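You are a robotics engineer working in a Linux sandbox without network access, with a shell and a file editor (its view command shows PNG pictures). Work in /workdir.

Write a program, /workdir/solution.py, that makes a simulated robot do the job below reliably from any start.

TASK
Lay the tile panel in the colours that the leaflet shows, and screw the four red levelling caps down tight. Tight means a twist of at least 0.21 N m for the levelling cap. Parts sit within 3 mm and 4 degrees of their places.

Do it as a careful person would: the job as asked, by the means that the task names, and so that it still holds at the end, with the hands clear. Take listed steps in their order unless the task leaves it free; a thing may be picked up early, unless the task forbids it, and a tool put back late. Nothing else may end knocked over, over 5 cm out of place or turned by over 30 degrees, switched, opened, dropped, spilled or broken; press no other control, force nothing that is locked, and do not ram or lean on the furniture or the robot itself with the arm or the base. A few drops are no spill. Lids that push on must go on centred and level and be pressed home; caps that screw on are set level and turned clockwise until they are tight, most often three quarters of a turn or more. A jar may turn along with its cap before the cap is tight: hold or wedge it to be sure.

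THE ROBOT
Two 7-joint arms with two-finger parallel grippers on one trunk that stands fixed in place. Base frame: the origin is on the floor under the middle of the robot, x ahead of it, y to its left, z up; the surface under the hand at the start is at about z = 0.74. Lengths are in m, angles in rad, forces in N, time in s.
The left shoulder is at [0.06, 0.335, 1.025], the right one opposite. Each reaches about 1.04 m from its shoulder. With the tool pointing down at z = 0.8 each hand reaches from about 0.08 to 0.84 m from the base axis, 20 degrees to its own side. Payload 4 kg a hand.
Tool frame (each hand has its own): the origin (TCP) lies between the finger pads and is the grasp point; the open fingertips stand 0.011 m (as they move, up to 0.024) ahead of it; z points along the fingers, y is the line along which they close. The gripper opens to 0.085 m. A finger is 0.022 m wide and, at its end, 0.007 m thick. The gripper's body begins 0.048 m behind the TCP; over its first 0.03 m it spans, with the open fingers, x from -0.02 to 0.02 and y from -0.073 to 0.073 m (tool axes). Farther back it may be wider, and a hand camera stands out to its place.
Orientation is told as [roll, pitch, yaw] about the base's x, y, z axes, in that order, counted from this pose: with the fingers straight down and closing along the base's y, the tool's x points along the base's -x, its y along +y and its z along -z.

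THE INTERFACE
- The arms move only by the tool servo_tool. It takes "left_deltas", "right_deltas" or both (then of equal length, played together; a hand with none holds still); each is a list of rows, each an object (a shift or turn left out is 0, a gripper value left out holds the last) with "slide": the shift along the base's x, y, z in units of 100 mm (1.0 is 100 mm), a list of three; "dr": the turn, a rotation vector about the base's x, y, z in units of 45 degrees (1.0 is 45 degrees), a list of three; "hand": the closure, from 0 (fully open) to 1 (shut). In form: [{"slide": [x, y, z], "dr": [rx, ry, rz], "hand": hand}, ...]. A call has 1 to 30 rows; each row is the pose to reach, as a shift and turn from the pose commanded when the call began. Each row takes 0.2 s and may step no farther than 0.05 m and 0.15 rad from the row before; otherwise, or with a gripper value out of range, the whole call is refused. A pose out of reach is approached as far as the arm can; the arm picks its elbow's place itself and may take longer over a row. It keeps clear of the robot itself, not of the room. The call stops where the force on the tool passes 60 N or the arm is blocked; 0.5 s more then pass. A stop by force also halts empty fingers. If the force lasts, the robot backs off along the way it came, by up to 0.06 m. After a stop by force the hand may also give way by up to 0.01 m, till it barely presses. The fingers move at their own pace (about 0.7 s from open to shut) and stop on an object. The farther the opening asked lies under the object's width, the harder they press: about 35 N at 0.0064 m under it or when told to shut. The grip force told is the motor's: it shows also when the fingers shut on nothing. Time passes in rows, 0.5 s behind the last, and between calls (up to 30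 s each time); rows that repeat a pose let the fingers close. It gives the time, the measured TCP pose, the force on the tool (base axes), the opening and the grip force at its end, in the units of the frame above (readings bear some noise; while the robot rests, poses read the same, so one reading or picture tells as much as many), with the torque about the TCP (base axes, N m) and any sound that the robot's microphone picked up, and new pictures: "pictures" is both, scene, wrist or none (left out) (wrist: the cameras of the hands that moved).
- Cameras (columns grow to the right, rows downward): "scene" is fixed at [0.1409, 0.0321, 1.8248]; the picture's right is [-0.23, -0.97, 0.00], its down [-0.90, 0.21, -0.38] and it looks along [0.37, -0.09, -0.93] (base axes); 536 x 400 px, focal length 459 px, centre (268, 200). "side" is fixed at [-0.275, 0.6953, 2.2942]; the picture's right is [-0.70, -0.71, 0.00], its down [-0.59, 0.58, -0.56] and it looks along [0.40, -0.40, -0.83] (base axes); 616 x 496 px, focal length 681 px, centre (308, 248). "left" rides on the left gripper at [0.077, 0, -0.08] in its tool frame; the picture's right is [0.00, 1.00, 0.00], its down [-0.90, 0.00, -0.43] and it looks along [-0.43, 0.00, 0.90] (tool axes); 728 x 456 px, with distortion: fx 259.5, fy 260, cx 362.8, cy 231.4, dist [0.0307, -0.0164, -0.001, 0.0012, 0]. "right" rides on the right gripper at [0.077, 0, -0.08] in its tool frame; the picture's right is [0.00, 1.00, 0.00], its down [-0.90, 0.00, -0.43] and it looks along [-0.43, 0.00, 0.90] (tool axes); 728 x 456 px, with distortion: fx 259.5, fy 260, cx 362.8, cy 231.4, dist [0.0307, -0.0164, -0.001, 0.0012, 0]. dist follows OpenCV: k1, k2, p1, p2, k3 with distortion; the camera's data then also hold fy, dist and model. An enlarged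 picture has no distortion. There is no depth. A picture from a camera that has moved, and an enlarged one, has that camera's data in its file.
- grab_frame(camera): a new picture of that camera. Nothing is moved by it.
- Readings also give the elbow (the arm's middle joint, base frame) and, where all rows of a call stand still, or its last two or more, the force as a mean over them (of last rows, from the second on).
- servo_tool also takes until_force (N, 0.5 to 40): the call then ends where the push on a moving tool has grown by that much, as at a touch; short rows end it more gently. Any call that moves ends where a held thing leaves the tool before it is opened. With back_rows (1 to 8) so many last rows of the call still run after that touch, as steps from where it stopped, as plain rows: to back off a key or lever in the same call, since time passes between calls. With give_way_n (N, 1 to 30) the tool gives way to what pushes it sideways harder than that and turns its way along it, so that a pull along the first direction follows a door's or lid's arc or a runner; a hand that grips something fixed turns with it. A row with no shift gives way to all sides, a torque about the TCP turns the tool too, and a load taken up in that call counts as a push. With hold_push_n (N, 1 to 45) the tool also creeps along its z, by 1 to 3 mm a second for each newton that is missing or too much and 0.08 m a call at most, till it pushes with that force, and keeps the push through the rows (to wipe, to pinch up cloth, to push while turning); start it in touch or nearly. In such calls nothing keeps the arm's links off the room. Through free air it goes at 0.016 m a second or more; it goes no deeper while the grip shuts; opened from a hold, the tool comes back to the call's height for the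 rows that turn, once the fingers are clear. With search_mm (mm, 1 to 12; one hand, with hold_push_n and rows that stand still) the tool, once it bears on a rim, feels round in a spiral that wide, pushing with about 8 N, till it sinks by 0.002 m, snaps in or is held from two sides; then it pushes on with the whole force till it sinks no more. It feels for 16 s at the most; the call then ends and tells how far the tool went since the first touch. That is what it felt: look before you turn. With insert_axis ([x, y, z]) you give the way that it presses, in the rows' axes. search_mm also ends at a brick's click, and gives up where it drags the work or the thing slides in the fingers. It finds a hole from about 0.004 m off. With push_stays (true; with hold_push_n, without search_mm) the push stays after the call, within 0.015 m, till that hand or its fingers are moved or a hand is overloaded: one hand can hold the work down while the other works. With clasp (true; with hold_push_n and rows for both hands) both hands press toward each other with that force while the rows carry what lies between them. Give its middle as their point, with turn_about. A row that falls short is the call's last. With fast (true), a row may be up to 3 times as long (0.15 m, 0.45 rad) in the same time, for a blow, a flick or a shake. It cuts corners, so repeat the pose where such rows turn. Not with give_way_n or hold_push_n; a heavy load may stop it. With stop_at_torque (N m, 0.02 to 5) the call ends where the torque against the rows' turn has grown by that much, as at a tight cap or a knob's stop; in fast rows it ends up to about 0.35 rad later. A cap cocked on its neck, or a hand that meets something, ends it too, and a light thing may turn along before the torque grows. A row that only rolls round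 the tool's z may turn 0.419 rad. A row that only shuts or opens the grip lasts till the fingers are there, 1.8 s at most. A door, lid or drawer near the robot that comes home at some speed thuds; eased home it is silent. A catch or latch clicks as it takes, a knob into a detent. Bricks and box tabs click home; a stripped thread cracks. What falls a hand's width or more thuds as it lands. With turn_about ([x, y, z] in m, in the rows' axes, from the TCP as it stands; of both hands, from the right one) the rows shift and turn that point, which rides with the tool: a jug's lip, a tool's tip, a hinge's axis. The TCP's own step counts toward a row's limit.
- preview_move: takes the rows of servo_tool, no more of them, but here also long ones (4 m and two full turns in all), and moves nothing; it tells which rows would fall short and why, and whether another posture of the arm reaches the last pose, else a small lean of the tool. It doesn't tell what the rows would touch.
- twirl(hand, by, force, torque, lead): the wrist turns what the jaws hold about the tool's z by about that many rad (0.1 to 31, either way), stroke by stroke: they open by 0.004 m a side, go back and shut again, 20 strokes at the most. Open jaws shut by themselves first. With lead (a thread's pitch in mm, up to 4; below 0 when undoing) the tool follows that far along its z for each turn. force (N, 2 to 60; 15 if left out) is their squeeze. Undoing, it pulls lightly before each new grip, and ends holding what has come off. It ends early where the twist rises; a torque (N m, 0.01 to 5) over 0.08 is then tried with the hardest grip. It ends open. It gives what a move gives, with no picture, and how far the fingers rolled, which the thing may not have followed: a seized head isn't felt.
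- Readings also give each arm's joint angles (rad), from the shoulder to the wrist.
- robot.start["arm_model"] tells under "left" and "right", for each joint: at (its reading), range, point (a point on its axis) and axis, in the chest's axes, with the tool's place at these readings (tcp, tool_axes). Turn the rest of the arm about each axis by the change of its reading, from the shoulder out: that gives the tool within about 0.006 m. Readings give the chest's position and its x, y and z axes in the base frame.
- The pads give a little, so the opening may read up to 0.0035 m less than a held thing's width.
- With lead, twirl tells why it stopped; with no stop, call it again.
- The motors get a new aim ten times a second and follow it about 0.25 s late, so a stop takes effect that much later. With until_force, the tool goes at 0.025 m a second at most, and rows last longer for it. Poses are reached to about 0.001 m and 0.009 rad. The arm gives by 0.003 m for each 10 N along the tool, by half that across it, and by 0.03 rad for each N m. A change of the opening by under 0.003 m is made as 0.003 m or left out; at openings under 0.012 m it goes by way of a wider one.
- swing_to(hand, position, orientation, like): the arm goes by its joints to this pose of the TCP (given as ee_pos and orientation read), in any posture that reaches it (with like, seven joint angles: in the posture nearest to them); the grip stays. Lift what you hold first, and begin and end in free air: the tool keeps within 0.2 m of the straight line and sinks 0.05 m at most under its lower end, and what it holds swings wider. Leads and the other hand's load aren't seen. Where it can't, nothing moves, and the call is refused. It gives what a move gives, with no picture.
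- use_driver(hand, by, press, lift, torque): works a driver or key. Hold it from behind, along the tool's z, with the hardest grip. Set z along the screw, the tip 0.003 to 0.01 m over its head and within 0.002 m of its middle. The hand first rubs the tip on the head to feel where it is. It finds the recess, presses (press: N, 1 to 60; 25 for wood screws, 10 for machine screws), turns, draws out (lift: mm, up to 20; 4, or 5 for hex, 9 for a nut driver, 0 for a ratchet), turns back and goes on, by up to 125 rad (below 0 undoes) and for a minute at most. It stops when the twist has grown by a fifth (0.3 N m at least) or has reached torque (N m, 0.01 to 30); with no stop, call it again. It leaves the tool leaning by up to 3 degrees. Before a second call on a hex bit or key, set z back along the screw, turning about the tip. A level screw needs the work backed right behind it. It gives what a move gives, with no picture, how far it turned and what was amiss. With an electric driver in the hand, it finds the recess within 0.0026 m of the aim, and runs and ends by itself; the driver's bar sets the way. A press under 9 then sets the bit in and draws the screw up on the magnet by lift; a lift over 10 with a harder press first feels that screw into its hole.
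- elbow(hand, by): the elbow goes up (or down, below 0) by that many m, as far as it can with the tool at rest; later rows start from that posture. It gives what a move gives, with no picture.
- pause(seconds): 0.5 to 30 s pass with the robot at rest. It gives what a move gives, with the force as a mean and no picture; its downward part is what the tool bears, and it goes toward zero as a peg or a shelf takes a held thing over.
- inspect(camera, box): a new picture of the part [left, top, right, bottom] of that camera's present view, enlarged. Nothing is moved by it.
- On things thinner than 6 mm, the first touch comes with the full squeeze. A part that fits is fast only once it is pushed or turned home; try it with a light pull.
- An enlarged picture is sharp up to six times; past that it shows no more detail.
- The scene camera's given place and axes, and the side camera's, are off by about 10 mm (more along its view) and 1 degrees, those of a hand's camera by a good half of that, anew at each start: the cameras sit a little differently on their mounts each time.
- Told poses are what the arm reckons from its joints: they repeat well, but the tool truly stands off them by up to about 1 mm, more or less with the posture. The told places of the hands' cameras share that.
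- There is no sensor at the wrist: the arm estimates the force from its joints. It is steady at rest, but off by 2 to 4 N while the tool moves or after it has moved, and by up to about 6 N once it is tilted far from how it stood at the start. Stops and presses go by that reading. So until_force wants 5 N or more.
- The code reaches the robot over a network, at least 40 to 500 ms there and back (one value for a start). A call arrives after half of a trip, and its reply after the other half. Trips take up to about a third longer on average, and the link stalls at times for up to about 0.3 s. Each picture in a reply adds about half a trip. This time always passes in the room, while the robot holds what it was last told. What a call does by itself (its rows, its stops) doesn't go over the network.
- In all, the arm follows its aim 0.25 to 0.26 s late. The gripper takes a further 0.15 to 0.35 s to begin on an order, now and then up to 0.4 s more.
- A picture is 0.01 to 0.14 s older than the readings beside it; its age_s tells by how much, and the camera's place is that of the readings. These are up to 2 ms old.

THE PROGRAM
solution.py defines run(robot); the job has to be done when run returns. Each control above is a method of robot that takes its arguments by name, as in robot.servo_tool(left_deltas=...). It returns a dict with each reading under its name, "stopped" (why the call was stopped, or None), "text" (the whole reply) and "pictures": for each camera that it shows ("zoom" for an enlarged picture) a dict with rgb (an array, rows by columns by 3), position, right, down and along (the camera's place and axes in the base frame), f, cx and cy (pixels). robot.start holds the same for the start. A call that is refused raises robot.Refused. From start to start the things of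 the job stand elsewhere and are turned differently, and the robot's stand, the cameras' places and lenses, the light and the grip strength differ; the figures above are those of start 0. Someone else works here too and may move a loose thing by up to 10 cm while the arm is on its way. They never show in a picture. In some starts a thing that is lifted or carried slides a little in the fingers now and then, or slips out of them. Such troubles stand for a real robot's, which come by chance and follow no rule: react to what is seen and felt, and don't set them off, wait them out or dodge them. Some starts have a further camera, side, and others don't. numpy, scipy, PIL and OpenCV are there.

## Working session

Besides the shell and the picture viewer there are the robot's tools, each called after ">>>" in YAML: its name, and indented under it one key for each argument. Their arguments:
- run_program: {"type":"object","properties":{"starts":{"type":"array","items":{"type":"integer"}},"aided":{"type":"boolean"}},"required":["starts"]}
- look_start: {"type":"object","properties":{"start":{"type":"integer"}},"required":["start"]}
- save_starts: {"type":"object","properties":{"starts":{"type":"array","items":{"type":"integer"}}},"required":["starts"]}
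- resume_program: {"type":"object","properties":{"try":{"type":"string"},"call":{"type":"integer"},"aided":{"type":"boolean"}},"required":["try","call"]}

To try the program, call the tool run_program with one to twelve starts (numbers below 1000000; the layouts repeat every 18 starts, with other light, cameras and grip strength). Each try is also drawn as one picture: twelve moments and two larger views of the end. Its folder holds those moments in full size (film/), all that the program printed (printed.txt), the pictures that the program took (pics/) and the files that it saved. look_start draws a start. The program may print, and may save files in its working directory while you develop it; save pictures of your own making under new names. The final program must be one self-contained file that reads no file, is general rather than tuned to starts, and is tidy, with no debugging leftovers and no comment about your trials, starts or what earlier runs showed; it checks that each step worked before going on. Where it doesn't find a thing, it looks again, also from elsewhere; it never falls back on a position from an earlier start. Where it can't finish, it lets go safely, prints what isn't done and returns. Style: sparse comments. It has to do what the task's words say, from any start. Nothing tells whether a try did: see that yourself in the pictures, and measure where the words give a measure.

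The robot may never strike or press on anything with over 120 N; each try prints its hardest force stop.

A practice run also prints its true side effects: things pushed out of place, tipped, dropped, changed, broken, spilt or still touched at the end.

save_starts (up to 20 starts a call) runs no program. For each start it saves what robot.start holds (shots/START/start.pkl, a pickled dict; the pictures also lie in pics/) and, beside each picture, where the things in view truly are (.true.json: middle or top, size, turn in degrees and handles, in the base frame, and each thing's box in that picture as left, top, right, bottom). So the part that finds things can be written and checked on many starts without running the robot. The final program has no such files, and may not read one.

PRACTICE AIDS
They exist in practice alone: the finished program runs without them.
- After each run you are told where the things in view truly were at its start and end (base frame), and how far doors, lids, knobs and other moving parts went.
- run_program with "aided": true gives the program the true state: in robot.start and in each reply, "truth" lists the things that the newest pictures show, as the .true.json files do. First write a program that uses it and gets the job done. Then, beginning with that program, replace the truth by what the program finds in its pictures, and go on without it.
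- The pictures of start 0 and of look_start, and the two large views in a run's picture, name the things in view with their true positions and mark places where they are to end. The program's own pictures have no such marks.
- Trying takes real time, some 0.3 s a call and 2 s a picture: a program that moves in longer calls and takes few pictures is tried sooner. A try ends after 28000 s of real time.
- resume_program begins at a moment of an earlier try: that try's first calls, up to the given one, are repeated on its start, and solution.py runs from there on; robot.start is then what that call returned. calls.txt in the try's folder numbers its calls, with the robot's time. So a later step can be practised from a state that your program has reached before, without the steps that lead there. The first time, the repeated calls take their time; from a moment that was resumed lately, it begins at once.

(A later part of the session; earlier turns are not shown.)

>>> run_program:
  starts: [30015,30016,30017,30018,30019,30020,30021,30022,30023]

```text
start 30015: the program ran to its end; ended at 981 s after 414 calls; force stops 0; side effects: none; picture: runs/048_start30015/film.png
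truly, at the start (base frame, m): tile backer board middle [0.577, -0.055, 0.763], turned 95.0 degrees; green wall tile middle [0.473, 0.287, 0.755], turned -93.0 degrees; white wall tile middle [0.632, 0.348, 0.755], turned -97.0 degrees; white half tile middle [0.423, -0.33, 0.755], turned -64.0 degrees; yellow wall tile middle [0.418, -0.467, 0.755], turned 63.0 degrees; green half tile middle [0.513, -0.345, 0.755], turned -90.0 degrees; white wall tile middle [0.401, 0.29, 0.755], turned -93.0 degrees; green wall tile middle [0.545, 0.283, 0.755], turned -93.0 degrees; blue border tile middle [0.573, -0.393, 0.755], turned -90.0 degrees; blue border tile middle [0.62, -0.393, 0.755], turned -90.0 degrees; levelling cap middle [0.676, -0.321, 0.761], turned -90.0 degrees; levelling cap middle [0.508, -0.459, 0.761], turned -105.0 degrees; levelling cap middle [0.676, -0.417, 0.761], turned -90.0 degrees; levelling cap middle [0.676, -0.465, 0.761], turned -90.0 degrees; long tile board middle [0.509, 0.285, 0.744], turned -93.0 degrees; small tile board middle [0.556, -0.393, 0.744], turned -90.0 degrees
truly, at the end (base frame, m): tile backer board middle [0.577, -0.055, 0.763], turned 95.0 degrees; green wall tile middle [0.641, -0.121, 0.767], turned -84.0 degrees; white wall tile middle [0.542, -0.13, 0.767], turned -85.0 degrees; white half tile middle [0.594, -0.162, 0.767], turned -85.0 degrees; yellow wall tile middle [0.585, -0.054, 0.767], turned 96.0 degrees; green half tile middle [0.575, 0.054, 0.767], turned -84.0 degrees; white wall tile middle [0.628, 0.023, 0.767], turned -85.0 degrees; green wall tile middle [0.528, 0.014, 0.767], turned -85.0 degrees; blue border tile middle [0.49, 0.011, 0.767], turned -85.0 degrees; blue border tile middle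 [0.504, -0.134, 0.767], turned -84.0 degrees; levelling cap middle [0.61, -0.051, 0.785], turned -157.0 degrees; levelling cap middle [0.567, -0.128, 0.785], turned 98.0 degrees; levelling cap middle [0.553, 0.016, 0.785], turned -62.0 degrees; levelling cap middle [0.51, -0.061, 0.785], turned 121.0 degrees; small tile board middle [0.556, -0.393, 0.744], turned -90.0 degrees; long tile board middle [0.509, 0.285, 0.744], turned -93.0 degrees
The panel is laid and its four caps are tight.

start 30016: the program ran to its end; ended at 1053 s after 446 calls; force stops 0; side effects: none; picture: runs/048_start30016/film.png
truly, at the start (base frame, m): tile backer board middle [0.547, 0.157, 0.763], turned 169.0 degrees; green wall tile middle [0.504, 0.42, 0.755], turned -90.0 degrees; white wall tile middle [0.671, 0.403, 0.755], turned 54.0 degrees; white half tile middle [0.51, -0.311, 0.755], turned -75.0 degrees; yellow wall tile middle [0.431, -0.316, 0.755], turned -64.0 degrees; green half tile middle [0.485, -0.218, 0.755], turned -75.0 degrees; white wall tile middle [0.416, 0.508, 0.755], turned -94.0 degrees; green wall tile middle [0.576, 0.42, 0.755], turned -90.0 degrees; blue border tile middle [0.555, -0.249, 0.755], turned -75.0 degrees; blue border tile middle [0.601, -0.236, 0.755], turned -75.0 degrees; levelling cap middle [0.636, -0.152, 0.761], turned -75.0 degrees; levelling cap middle [0.648, -0.198, 0.761], turned -75.0 degrees; levelling cap middle [0.661, -0.245, 0.761], turned -75.0 degrees; levelling cap middle [0.674, -0.291, 0.761], turned -75.0 degrees; small tile board middle [0.539, -0.253, 0.744], turned -75.0 degrees; long tile board middle [0.54, 0.42, 0.744], turned -90.0 degrees
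truly, at the end (base frame, m): tile backer board middle [0.547, 0.157, 0.763], turned 169.0 degrees; green wall tile middle [0.629, 0.201, 0.767], turned -11.0 degrees; white wall tile middle [0.487, 0.228, 0.767], turned -11.0 degrees; white half tile middle [0.655, 0.145, 0.767], turned -12.0 degrees; yellow wall tile middle [0.548, 0.165, 0.767], turned -11.0 degrees; green half tile middle [0.442, 0.186, 0.767], turned -11.0 degrees; white wall tile middle [0.61, 0.103, 0.767], turned 169.0 degrees; green wall tile middle [0.468, 0.131, 0.767], turned 169.0 degrees; blue border tile middle [0.603, 0.066, 0.767], turned -11.0 degrees; blue border tile middle [0.461, 0.093, 0.767], turned -11.0 degrees; levelling cap middle [0.553, 0.19, 0.785], turned 143.0 degrees; levelling cap middle [0.615, 0.127, 0.785], turned 99.0 degrees; levelling cap middle [0.534, 0.092, 0.785], turned 155.0 degrees; levelling cap middle [0.473, 0.155, 0.785], turned 123.0 degrees; long tile board middle [0.54, 0.42, 0.744], turned -90.0 degrees; small tile board middle [0.539, -0.253, 0.744], turned -75.0 degrees
The panel is laid and its four caps are tight.

start 30017: the program ran to its end; ended at 1025 s after 384 calls; force stops 0; side effects: none; picture: runs/048_start30017/film.png
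truly, at the start (base frame, m): tile backer board middle [0.603, -0.075, 0.763], turned -6.0 degrees; green wall tile middle [0.559, 0.314, 0.755], turned -98.0 degrees; white wall tile middle [0.696, 0.26, 0.755], turned -103.0 degrees; white half tile middle [0.555, -0.414, 0.755], turned -92.0 degrees; yellow wall tile middle [0.46, -0.409, 0.755], turned -84.0 degrees; green half tile middle [0.559, -0.318, 0.755], turned -92.0 degrees; white wall tile middle [0.488, 0.324, 0.755], turned -98.0 degrees; green wall tile middle [0.631, 0.304, 0.755], turned -98.0 degrees; blue border tile middle [0.61, -0.458, 0.755], turned -98.0 degrees; blue border tile middle [0.664, -0.37, 0.755], turned -92.0 degrees; levelling cap middle [0.72, -0.282, 0.761], turned 93.0 degrees; levelling cap middle [0.721, -0.348, 0.761], turned -92.0 degrees; levelling cap middle [0.613, -0.329, 0.761], turned 100.0 degrees; levelling cap middle [0.717, -0.444, 0.761], turned -92.0 degrees; small tile board middle [0.6, -0.368, 0.744], turned -92.0 degrees; long tile board middle [0.595, 0.309, 0.744], turned -98.0 degrees
truly, at the end (base frame, m): tile backer board middle [0.603, -0.075, 0.763], turned -6.0 degrees; green wall tile middle [0.525, -0.126, 0.767], turned -6.0 degrees; white wall tile middle [0.535, -0.026, 0.767], turned 175.0 degrees; white half tile middle [0.494, -0.073, 0.767], turned -6.0 degrees; yellow wall tile middle [0.602, -0.083, 0.767], turned -5.0 degrees; green half tile middle [0.711, -0.094, 0.767], turned -6.0 degrees; white wall tile middle [0.67, -0.14, 0.767], turned 175.0 degrees; green wall tile middle [0.679, -0.041, 0.767], turned 174.0 degrees; blue border tile middle [0.539, 0.012, 0.767], turned -6.0 degrees; blue border tile middle [0.683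, -0.003, 0.767], turned -6.0 degrees; levelling cap middle [0.61, -0.008, 0.785], turned -102.0 degrees; levelling cap middle [0.6, -0.108, 0.785], turned 74.0 degrees; levelling cap middle [0.533, -0.051, 0.785], turned -64.0 degrees; levelling cap middle [0.677, -0.065, 0.785], turned 51.0 degrees; small tile board middle [0.6, -0.368, 0.744], turned -92.0 degrees; long tile board middle [0.595, 0.309, 0.744], turned -98.0 degrees
The panel is laid and its four caps are tight.

start 30018: the program ran to its end; ended at 1169 s after 415 calls; force stops 0; side effects: none; picture: runs/048_start30018/film.png
truly, at the start (base frame, m): tile backer board middle [0.712, 0.022, 0.763], turned -88.0 degrees; green wall tile middle [0.599, 0.405, 0.755], turned -80.0 degrees; white wall tile middle [0.77, 0.445, 0.755], turned -114.0 degrees; white half tile middle [0.585, -0.319, 0.755], turned -92.0 degrees; yellow wall tile middle [0.514, -0.269, 0.755], turned -92.0 degrees; green half tile middle [0.588, -0.223, 0.755], turned -92.0 degrees; white wall tile middle [0.528, 0.393, 0.755], turned -80.0 degrees; green wall tile middle [0.67, 0.417, 0.755], turned -80.0 degrees; blue border tile middle [0.646, -0.273, 0.755], turned -92.0 degrees; blue border tile middle [0.693, -0.274, 0.755], turned -92.0 degrees; levelling cap middle [0.755, -0.187, 0.761], turned 81.0 degrees; levelling cap middle [0.75, -0.252, 0.761], turned -92.0 degrees; levelling cap middle [0.748, -0.3, 0.761], turned -92.0 degrees; levelling cap middle [0.747, -0.348, 0.761], turned -92.0 degrees; small tile board middle [0.629, -0.272, 0.744], turned -92.0 degrees
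truly, at the end (base frame, m): tile backer board middle [0.704, 0.021, 0.763], turned -88.0 degrees; green wall tile middle [0.643, 0.091, 0.767], turned -88.0 degrees; white wall tile middle [0.743, 0.096, 0.767], turned -88.0 degrees; white half tile middle [0.692, 0.13, 0.767], turned 92.0 degrees; yellow wall tile middle [0.696, 0.021, 0.767], turned -88.0 degrees; green half tile middle [0.7, -0.088, 0.767], turned -88.0 degrees; white wall tile middle [0.649, -0.054, 0.767], turned -88.0 degrees; green wall tile middle [0.749, -0.05, 0.767], turned -88.0 degrees; blue border tile middle [0.781, 0.097, 0.767], turned -88.0 degrees; blue border tile middle [0.786, -0.048, 0.767], turned -87.0 degrees; levelling cap middle [0.771, 0.024, 0.785], turned 110.0 degrees; levelling cap middle [0.724, -0.051, 0.785], turned 90.0 degrees; levelling cap middle [0.718, 0.094, 0.785], turned -119.0 degrees; levelling cap middle [0.671, 0.02, 0.785], turned 114.0 degrees; long tile board middle [0.634, 0.411, 0.744], turned -80.0 degrees; small tile board middle [0.629, -0.272, 0.744], turned -92.0 degrees
The panel is laid and its four caps are tight.

start 30019: the program ran to its end; ended at 1093 s after 468 calls; force stops 0; side effects: none; picture: runs/048_start30019/film.png
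truly, at the start (base frame, m): tile backer board middle [0.64, 0.102, 0.763], turned 70.0 degrees; green wall tile middle [0.575, 0.42, 0.755], turned -87.0 degrees; white wall tile middle [0.741, 0.393, 0.755], turned 83.0 degrees; white half tile middle [0.589, -0.26, 0.755], turned -87.0 degrees; yellow wall tile middle [0.515, -0.216, 0.755], turned -87.0 degrees; green half tile middle [0.584, -0.164, 0.755], turned -87.0 degrees; white wall tile middle [0.503, 0.416, 0.755], turned -87.0 degrees; green wall tile middle [0.665, 0.405, 0.755], turned 97.0 degrees; blue border tile middle [0.646, -0.208, 0.755], turned -87.0 degrees; blue border tile middle [0.693, -0.206, 0.755], turned -87.0 degrees; levelling cap middle [0.745, -0.131, 0.761], turned -87.0 degrees; levelling cap middle [0.748, -0.179, 0.761], turned -87.0 degrees; levelling cap middle [0.75, -0.227, 0.761], turned -87.0 degrees; levelling cap middle [0.753, -0.275, 0.761], turned -87.0 degrees; small tile board middle [0.629, -0.209, 0.744], turned -87.0 degrees
truly, at the end (base frame, m): tile backer board middle [0.64, 0.102, 0.763], turned 70.0 degrees; green wall tile middle [0.671, 0.014, 0.767], turned -110.0 degrees; white wall tile middle [0.577, 0.048, 0.767], turned 70.0 degrees; white half tile middle [0.611, -0.004, 0.767], turned 71.0 degrees; yellow wall tile middle [0.648, 0.099, 0.767], turned -109.0 degrees; green half tile middle [0.684, 0.201, 0.767], turned -109.0 degrees; white wall tile middle [0.72, 0.151, 0.767], turned -110.0 degrees; green wall tile middle [0.625, 0.183, 0.767], turned 70.0 degrees; blue border tile middle [0.541, 0.06, 0.767], turned -110.0 degrees; blue border tile middle [0.589, 0.197, 0.767], turned -110.0 degrees; levelling cap middle [0.577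, 0.124, 0.785], turned 127.0 degrees; levelling cap middle [0.648, 0.176, 0.785], turned -173.0 degrees; levelling cap middle [0.6, 0.039, 0.785], turned -31.0 degrees; levelling cap middle [0.671, 0.091, 0.785], turned 121.0 degrees; long tile board middle [0.611, 0.422, 0.744], turned -87.0 degrees
The panel is laid and its four caps are tight.

start 30020: the program ran to its end; ended at 1131 s after 509 calls; force stops 0; side effects: none; picture: runs/048_start30020/film.png
truly, at the start (base frame, m): tile backer board middle [0.607, 0.061, 0.763], turned -88.0 degrees; green wall tile middle [0.609, 0.37, 0.755], turned -87.0 degrees; white wall tile middle [0.774, 0.37, 0.755], turned 103.0 degrees; white half tile middle [0.597, -0.337, 0.755], turned -89.0 degrees; yellow wall tile middle [0.525, -0.29, 0.755], turned -89.0 degrees; green half tile middle [0.596, -0.241, 0.755], turned -89.0 degrees; white wall tile middle [0.506, 0.432, 0.755], turned -93.0 degrees; green wall tile middle [0.681, 0.374, 0.755], turned -87.0 degrees; blue border tile middle [0.657, -0.289, 0.755], turned -89.0 degrees; blue border tile middle [0.704, -0.288, 0.755], turned -89.0 degrees; levelling cap middle [0.759, -0.216, 0.761], turned -89.0 degrees; levelling cap middle [0.76, -0.264, 0.761], turned -89.0 degrees; levelling cap middle [0.76, -0.312, 0.761], turned -89.0 degrees; levelling cap middle [0.76, -0.36, 0.761], turned -89.0 degrees; long tile board middle [0.645, 0.372, 0.744], turned -87.0 degrees; small tile board middle [0.64, -0.289, 0.744], turned -89.0 degrees
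truly, at the end (base frame, m): tile backer board middle [0.607, 0.061, 0.763], turned -88.0 degrees; green wall tile middle [0.547, 0.132, 0.767], turned -88.0 degrees; white wall tile middle [0.646, 0.135, 0.767], turned 92.0 degrees; white half tile middle [0.595, 0.17, 0.767], turned 92.0 degrees; yellow wall tile middle [0.599, 0.061, 0.767], turned 92.0 degrees; green half tile middle [0.603, -0.048, 0.767], turned -88.0 degrees; white wall tile middle [0.551, -0.013, 0.767], turned -88.0 degrees; green wall tile middle [0.651, -0.01, 0.767], turned -88.0 degrees; blue border tile middle [0.684, 0.136, 0.767], turned -88.0 degrees; blue border tile middle [0.689, -0.009, 0.767], turned 92.0 degrees; levelling cap middle [0.674, 0.063, 0.785], turned 119.0 degrees; levelling cap middle [0.627, -0.011, 0.785], turned 93.0 degrees; levelling cap middle [0.622, 0.134, 0.785], turned -31.0 degrees; levelling cap middle [0.574, 0.06, 0.785], turned 124.0 degrees; long tile board middle [0.645, 0.372, 0.744], turned -87.0 degrees; small tile board middle [0.64, -0.289, 0.744], turned -89.0 degrees
The panel is laid and its four caps are tight.

start 30021: the program ran to its end; ended at 1032 s after 469 calls; force stops 0; side effects: none; picture: runs/048_start30021/film.png
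truly, at the start (base frame, m): tile backer board middle [0.664, 0.075, 0.763], turned 9.0 degrees; green wall tile middle [0.617, 0.41, 0.755], turned -103.0 degrees; white wall tile middle [0.757, 0.378, 0.755], turned -103.0 degrees; white half tile middle [0.574, -0.358, 0.755], turned -104.0 degrees; yellow wall tile middle [0.528, -0.187, 0.755], turned 76.0 degrees; green half tile middle [0.62, -0.195, 0.755], turned 167.0 degrees; white wall tile middle [0.527, 0.447, 0.755], turned -72.0 degrees; green wall tile middle [0.687, 0.394, 0.755], turned -103.0 degrees; blue border tile middle [0.664, -0.281, 0.755], turned -102.0 degrees; blue border tile middle [0.71, -0.291, 0.755], turned -102.0 degrees; levelling cap middle [0.78, -0.232, 0.761], turned -102.0 degrees; levelling cap middle [0.77, -0.279, 0.761], turned -102.0 degrees; levelling cap middle [0.76, -0.326, 0.761], turned -102.0 degrees; levelling cap middle [0.62, -0.293, 0.761], turned -16.0 degrees; small tile board middle [0.647, -0.278, 0.744], turned -102.0 degrees; long tile board middle [0.652, 0.402, 0.744], turned -103.0 degrees
truly, at the end (base frame, m): tile backer board middle [0.659, 0.068, 0.763], turned 5.0 degrees; green wall tile middle [0.728, 0.117, 0.767], turned -175.0 degrees; white wall tile middle [0.584, 0.103, 0.767], turned -175.0 degrees; white half tile middle [0.552, 0.05, 0.767], turned 5.0 degrees; yellow wall tile middle [0.661, 0.06, 0.767], turned -175.0 degrees; green half tile middle [0.768, 0.07, 0.767], turned -175.0 degrees; white wall tile middle [0.737, 0.017, 0.767], turned -175.0 degrees; green wall tile middle [0.593, 0.003, 0.767], turned 5.0 degrees; blue border tile middle [0.724, 0.154, 0.767], turned 5.0 degrees; blue border tile middle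 [0.579, 0.141, 0.767], turned 5.0 degrees; levelling cap middle [0.653, 0.135, 0.785], turned 58.0 degrees; levelling cap middle [0.73, 0.092, 0.785], turned 54.0 degrees; levelling cap middle [0.662, 0.035, 0.785], turned 117.0 degrees; levelling cap middle [0.586, 0.078, 0.785], turned 142.0 degrees; long tile board middle [0.652, 0.402, 0.744], turned -103.0 degrees; small tile board middle [0.647, -0.278, 0.744], turned -102.0 degrees
The panel is laid and its four caps are tight.

start 30022: the program ran to its end; ended at 1028 s after 458 calls; force stops 0; side effects: none; picture: runs/048_start30022/film.png
truly, at the start (base frame, m): tile backer board middle [0.629, 0.02, 0.763], turned -97.0 degrees; green wall tile middle [0.559, 0.365, 0.755], turned -105.0 degrees; white wall tile middle [0.727, 0.386, 0.755], turned -80.0 degrees; white half tile middle [0.546, -0.371, 0.755], turned -98.0 degrees; yellow wall tile middle [0.481, -0.313, 0.755], turned -98.0 degrees; green half tile middle [0.559, -0.276, 0.755], turned -98.0 degrees; white wall tile middle [0.489, 0.384, 0.755], turned -105.0 degrees; green wall tile middle [0.628, 0.346, 0.755], turned -105.0 degrees; blue border tile middle [0.612, -0.331, 0.755], turned -98.0 degrees; blue border tile middle [0.659, -0.338, 0.755], turned -98.0 degrees; levelling cap middle [0.724, -0.275, 0.761], turned -98.0 degrees; levelling cap middle [0.718, -0.322, 0.761], turned -98.0 degrees; levelling cap middle [0.711, -0.37, 0.761], turned -98.0 degrees; levelling cap middle [0.704, -0.417, 0.761], turned -98.0 degrees; small tile board middle [0.595, -0.329, 0.744], turned -98.0 degrees; tile leaflet middle [0.885, -0.055, 0.873], turned -90.0 degrees
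truly, at the end (base frame, m): tile backer board middle [0.624, 0.022, 0.763], turned -96.0 degrees; green wall tile middle [0.657, -0.054, 0.767], turned -96.0 degrees; white wall tile middle [0.673, 0.089, 0.767], turned -96.0 degrees; white half tile middle [0.627, 0.131, 0.767], turned -96.0 degrees; yellow wall tile middle [0.616, 0.023, 0.767], turned -96.0 degrees; green half tile middle [0.604, -0.085, 0.767], turned -97.0 degrees; white wall tile middle [0.559, -0.044, 0.767], turned -96.0 degrees; green wall tile middle [0.574, 0.101, 0.767], turned -96.0 degrees; blue border tile middle [0.711, 0.085, 0.767], turned -96.0 degrees; blue border tile middle [0.695, -0.059, 0.767], turned -96.0 degrees; levelling cap middle [0.633, -0.052, 0.785], turned 104.0 degrees; levelling cap middle [0.591, 0.025, 0.785], turned 106.0 degrees; levelling cap middle [0.691, 0.015, 0.785], turned 72.0 degrees; levelling cap middle [0.649, 0.092, 0.785], turned 111.0 degrees; long tile board middle [0.593, 0.355, 0.744], turned -105.0 degrees; small tile board middle [0.595, -0.329, 0.744], turned -98.0 degrees
The panel is laid and its four caps are tight.

start 30023: the program ran to its end; ended at 922 s after 429 calls; force stops 0; side effects: none; picture: runs/048_start30023/film.png
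truly, at the start (base frame, m): tile backer board middle [0.58, -0.068, 0.763], turned -171.0 degrees; green wall tile middle [0.544, 0.195, 0.755], turned -89.0 degrees; white wall tile middle [0.711, 0.204, 0.755], turned 83.0 degrees; white half tile middle [0.551, -0.414, 0.755], turned -87.0 degrees; yellow wall tile middle [0.463, -0.389, 0.755], turned -113.0 degrees; green half tile middle [0.545, -0.318, 0.755], turned -87.0 degrees; white wall tile middle [0.463, 0.274, 0.755], turned 75.0 degrees; green wall tile middle [0.616, 0.197, 0.755], turned -89.0 degrees; blue border tile middle [0.608, -0.362, 0.755], turned -87.0 degrees; blue border tile middle [0.655, -0.36, 0.755], turned -87.0 degrees; levelling cap middle [0.707, -0.285, 0.761], turned -87.0 degrees; levelling cap middle [0.709, -0.333, 0.761], turned -87.0 degrees; levelling cap middle [0.712, -0.38, 0.761], turned -87.0 degrees; levelling cap middle [0.715, -0.428, 0.761], turned -87.0 degrees; small tile board middle [0.591, -0.363, 0.744], turned -87.0 degrees; long tile board middle [0.58, 0.196, 0.744], turned -89.0 degrees
truly, at the end (base frame, m): tile backer board middle [0.58, -0.067, 0.763], turned -171.0 degrees; green wall tile middle [0.514, -0.119, 0.767], turned -171.0 degrees; white wall tile middle [0.499, -0.021, 0.767], turned 8.0 degrees; white half tile middle [0.686, -0.043, 0.767], turned 9.0 degrees; yellow wall tile middle [0.578, -0.059, 0.767], turned 9.0 degrees; green half tile middle [0.471, -0.075, 0.767], turned 9.0 degrees; white wall tile middle [0.657, -0.097, 0.767], turned 9.0 degrees; green wall tile middle [0.643, 0.001, 0.767], turned 9.0 degrees; blue border tile middle [0.664, -0.134, 0.767], turned 8.0 degrees; blue border tile middle [0.52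, -0.157, 0.767], turned 9.0 degrees; levelling cap middle [0.575, -0.034, 0.785], turned 97.0 degrees; levelling cap middle [0.511, -0.095, 0.785], turned 118.0 degrees; levelling cap middle [0.59, -0.133, 0.785], turned 88.0 degrees; levelling cap middle [0.654, -0.073, 0.785], turned 93.0 degrees; small tile board middle [0.591, -0.363, 0.744], turned -87.0 degrees; long tile board middle [0.58, 0.196, 0.744], turned -89.0 degrees
The panel is laid and its four caps are tight.
```

```bash
cd /workdir; cat > dev/meas.py <<'E'
import numpy as np,sys
SEAT={'gl':[(-.0725,-.0575),(.0725,.0425)],'wl':[(.0725,-.0575),(-.0725,.0425)],'wh':[(-.10875,-.0075)],'yl':[(0,-.0075)],'gh':[(.10875,-.0075)],'bb':[(-.0725,.08),(.0725,.08)],'c':[(0,-.0325),(-.0725,.0175),(.0725,.0175),(0,.0675)]}
ORDER='gl wl wh yl gh wl gl bb bb c c c c'.split()
for line in open(sys.argv[1]):
    n,*v=line.split();v=np.array(v,float);b,a=v[:2],np.radians(v[2]);P=v[3:].reshape(-1,2)
    L=(P-b)@np.array([[np.cos(a),-np.sin(a)],[np.sin(a),np.cos(a)]]);out=[];used=set()
    for k,p in zip(ORDER,L):
        d=np.linalg.norm(np.array(SEAT[k])-p,axis=1);used.add((k,int(d.argmin())));out.append(d.min()*1000)
    print(n,'places filled',len(used),'worst %.1f mm'%max(out))
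E
cat > dev/end48.txt <<'E'
30015 .577 -.055 95 .641 -.121 .542 -.13 .594 -.162 .585 -.054 .575 .054 .628 .023 .528 .014 .49 .011 .504 -.134 .61 -.051 .567 -.128 .553 .016 .51 -.061
30016 .547 .157 169 .629 .201 .487 .228 .655 .145 .548 .165 .442 .186 .61 .103 .468 .131 .603 .066 .461 .093 .553 .19 .615 .127 .534 .092 .473 .155
30017 .603 -.075 -6 .525 -.126 .535 -.026 .494 -.073 .602 -.083 .711 -.094 .67 -.14 .679 -.041 .539 .012 .683 -.003 .61 -.008 .6 -.108 .533 -.051 .677 -.065
30018 .704 .021 -88 .643 .091 .743 .096 .692 .13 .696 .021 .7 -.088 .649 -.054 .749 -.05 .781 .097 .786 -.048 .771 .024 .724 -.051 .718 .094 .671 .02
30019 .64 .102 70 .671 .014 .577 .048 .611 -.004 .648 .099 .684 .201 .72 .151 .625 .183 .541 .06 .589 .197 .577 .124 .648 .176 .6 .039 .671 .091
30020 .607 .061 -88 .547 .132 .646 .135 .595 .17 .599 .061 .603 -.048 .551 -.013 .651 -.01 .684 .136 .689 -.009 .674 .063 .627 -.011 .622 .134 .574 .06
30021 .659 .068 5 .728 .117 .584 .103 .552 .05 .661 .06 .768 .07 .737 .017 .593 .003 .724 .154 .579 .141 .653 .135 .73 .092 .662 .035 .586 .078
30022 .624 .022 -96 .657 -.054 .673 .089 .627 .131 .616 .023 .604 -.085 .559 -.044 .574 .101 .711 .085 .695 -.059 .633 -.052 .591 .025 .691 .015 .649 .092
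30023 .58 -.067 -171 .514 -.119 .499 -.021 .686 -.043 .578 -.059 .471 -.075 .657 -.097 .643 .001 .664 -.134 .52 -.157 .575 -.034 .511 -.095 .59 -.133 .654 -.073
E
python3 dev/meas.py dev/end48.txt; for d in runs/048_*; do echo $d twirls $(grep -c twirl $d/calls.txt); done
```

```text
30015 places filled 13 worst 1.4 mm
30016 places filled 13 worst 1.9 mm
30017 places filled 13 worst 1.9 mm
30018 places filled 13 worst 1.4 mm
30019 places filled 13 worst 1.8 mm
30020 places filled 13 worst 1.2 mm
30021 places filled 13 worst 1.9 mm
30022 places filled 13 worst 1.8 mm
30023 places filled 13 worst 1.7 mm
runs/048_start30015 twirls 4
runs/048_start30016 twirls 5
runs/048_start30017 twirls 6
runs/048_start30018 twirls 6
runs/048_start30019 twirls 4
runs/048_start30020 twirls 4
runs/048_start30021 twirls 4
runs/048_start30022 twirls 5
runs/048_start30023 twirls 4
```

>>> run_program:
  starts: [30024,30025,30026,30027,30028,30029,30030,30031,30032]

```text
start 30024: the program ran to its end; ended at 1001 s after 412 calls; force stops 0; side effects: none; picture: runs/049_start30024/film.png
truly, at the start (base frame, m): tile backer board middle [0.535, 0.013, 0.763], turned -89.0 degrees; green wall tile middle [0.514, 0.335, 0.755], turned -97.0 degrees; white wall tile middle [0.656, 0.317, 0.755], turned -97.0 degrees; white half tile middle [0.51, -0.398, 0.755], turned -85.0 degrees; yellow wall tile middle [0.429, -0.405, 0.755], turned 104.0 degrees; green half tile middle [0.479, -0.273, 0.755], turned 7.0 degrees; white wall tile middle [0.421, 0.418, 0.755], turned -144.0 degrees; green wall tile middle [0.585, 0.326, 0.755], turned -97.0 degrees; blue border tile middle [0.566, -0.345, 0.755], turned -85.0 degrees; blue border tile middle [0.613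, -0.341, 0.755], turned -85.0 degrees; levelling cap middle [0.671, -0.252, 0.761], turned 24.0 degrees; levelling cap middle [0.666, -0.312, 0.761], turned -85.0 degrees; levelling cap middle [0.671, -0.36, 0.761], turned -85.0 degrees; levelling cap middle [0.675, -0.408, 0.761], turned -85.0 degrees; small tile board middle [0.549, -0.347, 0.744], turned -85.0 degrees; long tile board middle [0.549, 0.33, 0.744], turned -97.0 degrees
truly, at the end (base frame, m): tile backer board middle [0.535, 0.013, 0.763], turned -89.0 degrees; green wall tile middle [0.475, 0.085, 0.767], turned -89.0 degrees; white wall tile middle [0.478, -0.06, 0.767], turned -89.0 degrees; white half tile middle [0.524, 0.122, 0.767], turned -89.0 degrees; yellow wall tile middle [0.526, 0.013, 0.767], turned 91.0 degrees; green half tile middle [0.529, -0.095, 0.767], turned 91.0 degrees; white wall tile middle [0.575, 0.086, 0.767], turned 91.0 degrees; green wall tile middle [0.578, -0.059, 0.767], turned -89.0 degrees; blue border tile middle [0.616, -0.057, 0.767], turned -88.0 degrees; blue border tile middle [0.613, 0.088, 0.767], turned -89.0 degrees; levelling cap middle [0.55, 0.086, 0.785], turned -138.0 degrees; levelling cap middle [0.553, -0.059, 0.785], turned 117.0 degrees; levelling cap middle [0.502, 0.013, 0.785], turned 80.0 degrees; levelling cap middle [0.602, 0.015, 0.785], turned 146.0 degrees; small tile board middle [0.549, -0.347, 0.744], turned -85.0 degrees; long tile board middle [0.549, 0.33, 0.744], turned -97.0 degrees
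The panel is laid and its four caps are tight.

start 30025: the program ran to its end; ended at 898 s after 424 calls; force stops 0; side effects: none; picture: runs/049_start30025/film.png
truly, at the start (base frame, m): tile backer board middle [0.543, 0.08, 0.763], turned 167.0 degrees; green wall tile middle [0.515, 0.378, 0.755], turned -96.0 degrees; white wall tile middle [0.659, 0.364, 0.755], turned -96.0 degrees; white half tile middle [0.482, -0.312, 0.755], turned -98.0 degrees; yellow wall tile middle [0.417, -0.254, 0.755], turned -98.0 degrees; green half tile middle [0.496, -0.217, 0.755], turned -98.0 degrees; white wall tile middle [0.417, 0.328, 0.755], turned -113.0 degrees; green wall tile middle [0.587, 0.371, 0.755], turned -96.0 degrees; blue border tile middle [0.541, -0.35, 0.755], turned 84.0 degrees; blue border tile middle [0.595, -0.28, 0.755], turned -98.0 degrees; levelling cap middle [0.656, -0.195, 0.761], turned -152.0 degrees; levelling cap middle [0.653, -0.265, 0.761], turned -98.0 degrees; levelling cap middle [0.646, -0.312, 0.761], turned -98.0 degrees; levelling cap middle [0.639, -0.36, 0.761], turned -98.0 degrees; small tile board middle [0.531, -0.271, 0.744], turned -98.0 degrees; long tile board middle [0.551, 0.375, 0.744], turned -96.0 degrees
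truly, at the end (base frame, m): tile backer board middle [0.543, 0.08, 0.763], turned 167.0 degrees; green wall tile middle [0.626, 0.12, 0.767], turned -13.0 degrees; white wall tile middle [0.604, 0.023, 0.767], turned -13.0 degrees; white half tile middle [0.651, 0.063, 0.767], turned -13.0 degrees; yellow wall tile middle [0.544, 0.087, 0.767], turned -13.0 degrees; green half tile middle [0.438, 0.112, 0.767], turned -13.0 degrees; white wall tile middle [0.485, 0.152, 0.767], turned 167.0 degrees; green wall tile middle [0.463, 0.055, 0.767], turned 167.0 degrees; blue border tile middle [0.454, 0.018, 0.767], turned 167.0 degrees; blue border tile middle [0.596, -0.014, 0.767], turned -13.0 degrees; levelling cap middle [0.55, 0.112, 0.785], turned 14.0 degrees; levelling cap middle [0.61, 0.047, 0.785], turned 70.0 degrees; levelling cap middle [0.528, 0.014, 0.785], turned 101.0 degrees; levelling cap middle [0.468, 0.079, 0.785], turned 99.0 degrees; long tile board middle [0.551, 0.375, 0.744], turned -96.0 degrees; small tile board middle [0.531, -0.271, 0.744], turned -98.0 degrees
The panel is laid and its four caps are tight.

start 30026: the program ran to its end; ended at 1077 s after 456 calls; force stops 0; side effects: none; picture: runs/049_start30026/film.png
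truly, at the start (base frame, m): tile backer board middle [0.57, 0.098, 0.763], turned -61.0 degrees; green wall tile middle [0.504, 0.42, 0.755], turned -90.0 degrees; white wall tile middle [0.674, 0.479, 0.755], turned 79.0 degrees; white half tile middle [0.515, -0.277, 0.755], turned -90.0 degrees; yellow wall tile middle [0.448, -0.248, 0.755], turned 88.0 degrees; green half tile middle [0.515, -0.181, 0.755], turned -90.0 degrees; white wall tile middle [0.406, 0.388, 0.755], turned -116.0 degrees; green wall tile middle [0.576, 0.42, 0.755], turned -90.0 degrees; blue border tile middle [0.575, -0.228, 0.755], turned -90.0 degrees; blue border tile middle [0.632, -0.306, 0.755], turned 89.0 degrees; levelling cap middle [0.62, -0.171, 0.761], turned -176.0 degrees; levelling cap middle [0.678, -0.203, 0.761], turned -90.0 degrees; levelling cap middle [0.678, -0.251, 0.761], turned -90.0 degrees; levelling cap middle [0.678, -0.299, 0.761], turned -90.0 degrees; small tile board middle [0.558, -0.228, 0.744], turned -90.0 degrees; long tile board middle [0.54, 0.42, 0.744], turned -90.0 degrees
truly, at the end (base frame, m): tile backer board middle [0.57, 0.098, 0.763], turned -61.0 degrees; green wall tile middle [0.484, 0.134, 0.767], turned -61.0 degrees; white wall tile middle [0.572, 0.182, 0.767], turned 119.0 degrees; white half tile middle [0.511, 0.19, 0.767], turned -61.0 degrees; yellow wall tile middle [0.563, 0.095, 0.767], turned 118.0 degrees; green half tile middle [0.616, -0.001, 0.767], turned -61.0 degrees; white wall tile middle [0.553, 0.007, 0.767], turned 119.0 degrees; green wall tile middle [0.641, 0.055, 0.767], turned -61.0 degrees; blue border tile middle [0.604, 0.2, 0.767], turned -61.0 degrees; blue border tile middle [0.674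, 0.072, 0.767], turned 119.0 degrees; levelling cap middle [0.55, 0.17, 0.785], turned 59.0 degrees; levelling cap middle [0.62, 0.043, 0.785], turned 84.0 degrees; levelling cap middle [0.629, 0.131, 0.785], turned 117.0 degrees; levelling cap middle [0.541, 0.083, 0.785], turned -5.0 degrees; long tile board middle [0.54, 0.42, 0.744], turned -90.0 degrees; small tile board middle [0.558, -0.228, 0.744], turned -90.0 degrees
The panel is laid and its four caps are tight.

start 30027: the program ran to its end; ended at 1175 s after 456 calls; force stops 0; side effects: none; picture: runs/049_start30027/film.png
truly, at the start (base frame, m): tile backer board middle [0.598, 0.086, 0.763], turned -82.0 degrees; green wall tile middle [0.631, 0.453, 0.755], turned -97.0 degrees; white wall tile middle [0.778, 0.503, 0.755], turned 75.0 degrees; white half tile middle [0.593, -0.261, 0.755], turned 177.0 degrees; yellow wall tile middle [0.522, -0.234, 0.755], turned -93.0 degrees; green half tile middle [0.596, -0.19, 0.755], turned -93.0 degrees; white wall tile middle [0.559, 0.462, 0.755], turned -97.0 degrees; green wall tile middle [0.702, 0.444, 0.755], turned -97.0 degrees; blue border tile middle [0.653, -0.241, 0.755], turned -93.0 degrees; blue border tile middle [0.7, -0.244, 0.755], turned -93.0 degrees; levelling cap middle [0.771, -0.157, 0.761], turned -61.0 degrees; levelling cap middle [0.758, -0.223, 0.761], turned -93.0 degrees; levelling cap middle [0.755, -0.271, 0.761], turned -93.0 degrees; levelling cap middle [0.752, -0.319, 0.761], turned -93.0 degrees; small tile board middle [0.637, -0.24, 0.744], turned -93.0 degrees; long tile board middle [0.666, 0.449, 0.744], turned -97.0 degrees
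truly, at the end (base frame, m): tile backer board middle [0.598, 0.086, 0.763], turned -82.0 degrees; green wall tile middle [0.531, 0.151, 0.767], turned -83.0 degrees; white wall tile middle [0.63, 0.164, 0.767], turned 97.0 degrees; white half tile middle [0.576, 0.194, 0.767], turned -82.0 degrees; yellow wall tile middle [0.59, 0.085, 0.767], turned -82.0 degrees; green half tile middle [0.604, -0.022, 0.767], turned -82.0 degrees; white wall tile middle [0.55, 0.007, 0.767], turned -82.0 degrees; green wall tile middle [0.649, 0.02, 0.767], turned -82.0 degrees; blue border tile middle [0.667, 0.168, 0.767], turned -83.0 degrees; blue border tile middle [0.686, 0.025, 0.767], turned -82.0 degrees; levelling cap middle [0.664, 0.095, 0.785], turned 86.0 degrees; levelling cap middle [0.624, 0.017, 0.785], turned 118.0 degrees; levelling cap middle [0.605, 0.161, 0.785], turned 121.0 degrees; levelling cap middle [0.565, 0.082, 0.785], turned 89.0 degrees; long tile board middle [0.666, 0.449, 0.744], turned -97.0 degrees; small tile board middle [0.637, -0.24, 0.744], turned -93.0 degrees
The panel is laid and its four caps are tight.

start 30028: the program ran to its end; ended at 978 s after 426 calls; force stops 0; side effects: none; picture: runs/049_start30028/film.png
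truly, at the start (base frame, m): tile backer board middle [0.596, 0.007, 0.763], turned -163.0 degrees; green wall tile middle [0.56, 0.315, 0.755], turned -98.0 degrees; white wall tile middle [0.729, 0.368, 0.755], turned -112.0 degrees; white half tile middle [0.527, -0.385, 0.755], turned -94.0 degrees; yellow wall tile middle [0.458, -0.333, 0.755], turned -94.0 degrees; green half tile middle [0.533, -0.29, 0.755], turned -94.0 degrees; white wall tile middle [0.488, 0.325, 0.755], turned -98.0 degrees; green wall tile middle [0.631, 0.305, 0.755], turned -98.0 degrees; blue border tile middle [0.59, -0.341, 0.755], turned -94.0 degrees; blue border tile middle [0.637, -0.345, 0.755], turned -94.0 degrees; levelling cap middle [0.698, -0.277, 0.761], turned -94.0 degrees; levelling cap middle [0.694, -0.324, 0.761], turned -94.0 degrees; levelling cap middle [0.691, -0.372, 0.761], turned -94.0 degrees; levelling cap middle [0.678, -0.439, 0.761], turned 43.0 degrees; small tile board middle [0.573, -0.34, 0.744], turned -94.0 degrees; long tile board middle [0.595, 0.31, 0.744], turned -98.0 degrees
truly, at the end (base frame, m): tile backer board middle [0.595, 0.007, 0.763], turned -163.0 degrees; green wall tile middle [0.648, 0.084, 0.767], turned 17.0 degrees; white wall tile middle [0.677, -0.011, 0.767], turned -163.0 degrees; white half tile middle [0.697, 0.047, 0.767], turned 17.0 degrees; yellow wall tile middle [0.593, 0.015, 0.767], turned 18.0 degrees; green half tile middle [0.489, -0.018, 0.767], turned 17.0 degrees; white wall tile middle [0.509, 0.041, 0.767], turned -163.0 degrees; green wall tile middle [0.538, -0.055, 0.767], turned -163.0 degrees; blue border tile middle [0.55, -0.09, 0.767], turned 17.0 degrees; blue border tile middle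 [0.689, -0.047, 0.767], turned 17.0 degrees; levelling cap middle [0.586, 0.039, 0.785], turned 59.0 degrees; levelling cap middle [0.67, 0.012, 0.785], turned 65.0 degrees; levelling cap middle [0.531, -0.031, 0.785], turned 66.0 degrees; levelling cap middle [0.615, -0.057, 0.785], turned -97.0 degrees; small tile board middle [0.573, -0.34, 0.744], turned -94.0 degrees; long tile board middle [0.595, 0.31, 0.744], turned -98.0 degrees
The panel is laid and its four caps are tight.

start 30029: the program ran to its end; ended at 951 s after 439 calls; force stops 0; side effects: none; picture: runs/049_start30029/film.png
truly, at the start (base frame, m): tile backer board middle [0.579, 0.069, 0.763], turned 174.0 degrees; green wall tile middle [0.559, 0.312, 0.755], turned 106.0 degrees; white wall tile middle [0.686, 0.418, 0.755], turned -77.0 degrees; white half tile middle [0.556, -0.343, 0.755], turned -64.0 degrees; yellow wall tile middle [0.463, -0.324, 0.755], turned -70.0 degrees; green half tile middle [0.543, -0.213, 0.755], turned -84.0 degrees; white wall tile middle [0.476, 0.368, 0.755], turned -77.0 degrees; green wall tile middle [0.625, 0.416, 0.755], turned -78.0 degrees; blue border tile middle [0.607, -0.255, 0.755], turned -84.0 degrees; blue border tile middle [0.662, -0.333, 0.755], turned -88.0 degrees; levelling cap middle [0.702, -0.173, 0.761], turned -84.0 degrees; levelling cap middle [0.707, -0.221, 0.761], turned -84.0 degrees; levelling cap middle [0.712, -0.268, 0.761], turned -84.0 degrees; levelling cap middle [0.728, -0.329, 0.761], turned 140.0 degrees; small tile board middle [0.59, -0.256, 0.744], turned -84.0 degrees; long tile board middle [0.581, 0.393, 0.744], turned -77.0 degrees
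truly, at the end (base frame, m): tile backer board middle [0.579, 0.07, 0.763], turned 174.0 degrees; green wall tile middle [0.657, 0.119, 0.767], turned 174.0 degrees; white wall tile middle [0.646, 0.02, 0.767], turned 174.0 degrees; white half tile middle [0.687, 0.065, 0.767], turned -6.0 degrees; yellow wall tile middle [0.58, 0.078, 0.767], turned -6.0 degrees; green half tile middle [0.471, 0.09, 0.767], turned -6.0 degrees; white wall tile middle [0.513, 0.135, 0.767], turned 174.0 degrees; green wall tile middle [0.502, 0.036, 0.767], turned 174.0 degrees; blue border tile middle [0.498, -0.001, 0.767], turned -6.0 degrees; blue border tile middle [0.642, -0.017, 0.767], turned -6.0 degrees; levelling cap middle [0.571, 0.003, 0.785], turned 141.0 degrees; levelling cap middle [0.505, 0.061, 0.785], turned 105.0 degrees; levelling cap middle [0.649, 0.045, 0.785], turned 105.0 degrees; levelling cap middle [0.582, 0.102, 0.785], turned -31.0 degrees; long tile board middle [0.581, 0.393, 0.744], turned -77.0 degrees; small tile board middle [0.59, -0.256, 0.744], turned -84.0 degrees
The panel is laid and its four caps are tight.

start 30030: the program ran to its end; ended at 1069 s after 425 calls; force stops 0; side effects: none; picture: runs/049_start30030/film.png
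truly, at the start (base frame, m): tile backer board middle [0.696, 0.007, 0.763], turned -89.0 degrees; green wall tile middle [0.62, 0.352, 0.755], turned -104.0 degrees; white wall tile middle [0.779, 0.28, 0.755], turned -121.0 degrees; white half tile middle [0.607, -0.419, 0.755], turned -76.0 degrees; yellow wall tile middle [0.525, -0.39, 0.755], turned -76.0 degrees; green half tile middle [0.584, -0.326, 0.755], turned -76.0 degrees; white wall tile middle [0.511, 0.315, 0.755], turned 92.0 degrees; green wall tile middle [0.69, 0.335, 0.755], turned -104.0 degrees; blue border tile middle [0.653, -0.358, 0.755], turned -76.0 degrees; blue border tile middle [0.699, -0.347, 0.755], turned -76.0 degrees; levelling cap middle [0.73, -0.233, 0.759], turned 167.0 degrees; levelling cap middle [0.748, -0.31, 0.761], turned -76.0 degrees; levelling cap middle [0.759, -0.357, 0.761], turned -76.0 degrees; levelling cap middle [0.755, -0.405, 0.761], turned 14.0 degrees; small tile board middle [0.637, -0.362, 0.744], turned -76.0 degrees
truly, at the end (base frame, m): tile backer board middle [0.69, 0.008, 0.763], turned -89.0 degrees; green wall tile middle [0.733, -0.064, 0.767], turned -89.0 degrees; white wall tile middle [0.731, 0.08, 0.767], turned -89.0 degrees; white half tile middle [0.681, 0.117, 0.767], turned 90.0 degrees; yellow wall tile middle [0.682, 0.007, 0.767], turned -90.0 degrees; green half tile middle [0.683, -0.101, 0.767], turned -89.0 degrees; white wall tile middle [0.632, -0.065, 0.767], turned 90.0 degrees; green wall tile middle [0.631, 0.08, 0.767], turned -89.0 degrees; blue border tile middle [0.77, -0.064, 0.767], turned -89.0 degrees; blue border tile middle [0.768, 0.081, 0.767], turned -89.0 degrees; levelling cap middle [0.757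, 0.008, 0.785], turned -34.0 degrees; levelling cap middle [0.657, 0.007, 0.785], turned 115.0 degrees; levelling cap middle [0.706, 0.08, 0.785], turned 131.0 degrees; levelling cap middle [0.708, -0.065, 0.785], turned 138.0 degrees; small tile board middle [0.637, -0.362, 0.744], turned -76.0 degrees; long tile board middle [0.655, 0.343, 0.744], turned -104.0 degrees
The panel is laid and its four caps are tight.

start 30031: the program ran to its end; ended at 1145 s after 509 calls; force stops 0; side effects: none; picture: runs/049_start30031/film.png
truly, at the start (base frame, m): tile backer board middle [0.667, 0.084, 0.763], turned -83.0 degrees; green wall tile middle [0.588, 0.462, 0.755], turned -94.0 degrees; white wall tile middle [0.757, 0.393, 0.755], turned 77.0 degrees; white half tile middle [0.594, -0.272, 0.755], turned -89.0 degrees; yellow wall tile middle [0.501, -0.291, 0.755], turned -114.0 degrees; green half tile middle [0.529, -0.163, 0.755], turned 143.0 degrees; white wall tile middle [0.516, 0.467, 0.755], turned -94.0 degrees; green wall tile middle [0.66, 0.457, 0.755], turned -94.0 degrees; blue border tile middle [0.654, -0.224, 0.755], turned -89.0 degrees; blue border tile middle [0.701, -0.223, 0.755], turned -89.0 degrees; levelling cap middle [0.775, -0.13, 0.761], turned -124.0 degrees; levelling cap middle [0.757, -0.199, 0.761], turned -89.0 degrees; levelling cap middle [0.757, -0.247, 0.761], turned -89.0 degrees; levelling cap middle [0.758, -0.295, 0.761], turned -89.0 degrees; small tile board middle [0.637, -0.224, 0.744], turned -89.0 degrees
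truly, at the end (base frame, m): tile backer board middle [0.663, 0.086, 0.763], turned -83.0 degrees; green wall tile middle [0.714, 0.02, 0.767], turned -82.0 degrees; white wall tile middle [0.695, 0.163, 0.767], turned 97.0 degrees; white half tile middle [0.641, 0.193, 0.767], turned -83.0 degrees; yellow wall tile middle [0.655, 0.086, 0.767], turned -83.0 degrees; green half tile middle [0.669, -0.023, 0.767], turned 97.0 degrees; white wall tile middle [0.615, 0.007, 0.767], turned -83.0 degrees; green wall tile middle [0.596, 0.15, 0.767], turned -83.0 degrees; blue border tile middle [0.733, 0.168, 0.767], turned -83.0 degrees; blue border tile middle [0.751, 0.025, 0.767], turned -83.0 degrees; levelling cap middle [0.73, 0.095, 0.785], turned 20.0 degrees; levelling cap middle [0.689, 0.016, 0.785], turned 90.0 degrees; levelling cap middle [0.671, 0.16, 0.785], turned 130.0 degrees; levelling cap middle [0.63, 0.082, 0.785], turned 141.0 degrees; long tile board middle [0.624, 0.46, 0.744], turned -94.0 degrees
The panel is laid and its four caps are tight.

start 30032: the program ran to its end; ended at 1011 s after 444 calls; force stops 0; side effects: none; picture: runs/049_start30032/film.png
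truly, at the start (base frame, m): tile backer board middle [0.479, -0.01, 0.763], turned -168.0 degrees; green wall tile middle [0.488, 0.34, 0.755], turned -67.0 degrees; white wall tile middle [0.621, 0.396, 0.755], turned -67.0 degrees; white half tile middle [0.447, -0.335, 0.755], turned -85.0 degrees; yellow wall tile middle [0.371, -0.293, 0.755], turned -85.0 degrees; green half tile middle [0.438, -0.239, 0.755], turned -85.0 degrees; white wall tile middle [0.397, 0.347, 0.755], turned -74.0 degrees; green wall tile middle [0.555, 0.368, 0.755], turned -67.0 degrees; blue border tile middle [0.502, -0.281, 0.755], turned -85.0 degrees; blue border tile middle [0.549, -0.277, 0.755], turned -85.0 degrees; levelling cap middle [0.598, -0.2, 0.761], turned -85.0 degrees; levelling cap middle [0.603, -0.248, 0.761], turned -85.0 degrees; levelling cap middle [0.607, -0.296, 0.761], turned -85.0 degrees; levelling cap middle [0.606, -0.366, 0.761], turned 147.0 degrees; small tile board middle [0.485, -0.283, 0.744], turned -85.0 degrees; tile leaflet middle [0.847, 0.078, 0.873], turned -94.0 degrees
truly, at the end (base frame, m): tile backer board middle [0.478, -0.01, 0.763], turned -168.0 degrees; green wall tile middle [0.416, -0.065, 0.767], turned -168.0 degrees; white wall tile middle [0.558, -0.036, 0.767], turned -168.0 degrees; white half tile middle [0.583, 0.02, 0.767], turned 12.0 degrees; yellow wall tile middle [0.477, -0.002, 0.767], turned 12.0 degrees; green half tile middle [0.371, -0.024, 0.767], turned 12.0 degrees; white wall tile middle [0.395, 0.033, 0.767], turned -168.0 degrees; green wall tile middle [0.538, 0.061, 0.767], turned 12.0 degrees; blue border tile middle [0.423, -0.102, 0.767], turned 11.0 degrees; blue border tile middle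 [0.566, -0.072, 0.767], turned 12.0 degrees; levelling cap middle [0.411, -0.041, 0.785], turned 160.0 degrees; levelling cap middle [0.472, 0.022, 0.785], turned 97.0 degrees; levelling cap middle [0.492, -0.075, 0.785], turned 121.0 degrees; levelling cap middle [0.553, -0.012, 0.785], turned -31.0 degrees; long tile board middle [0.521, 0.354, 0.744], turned -67.0 degrees; small tile board middle [0.485, -0.283, 0.744], turned -85.0 degrees
The panel is laid and its four caps are tight.
```

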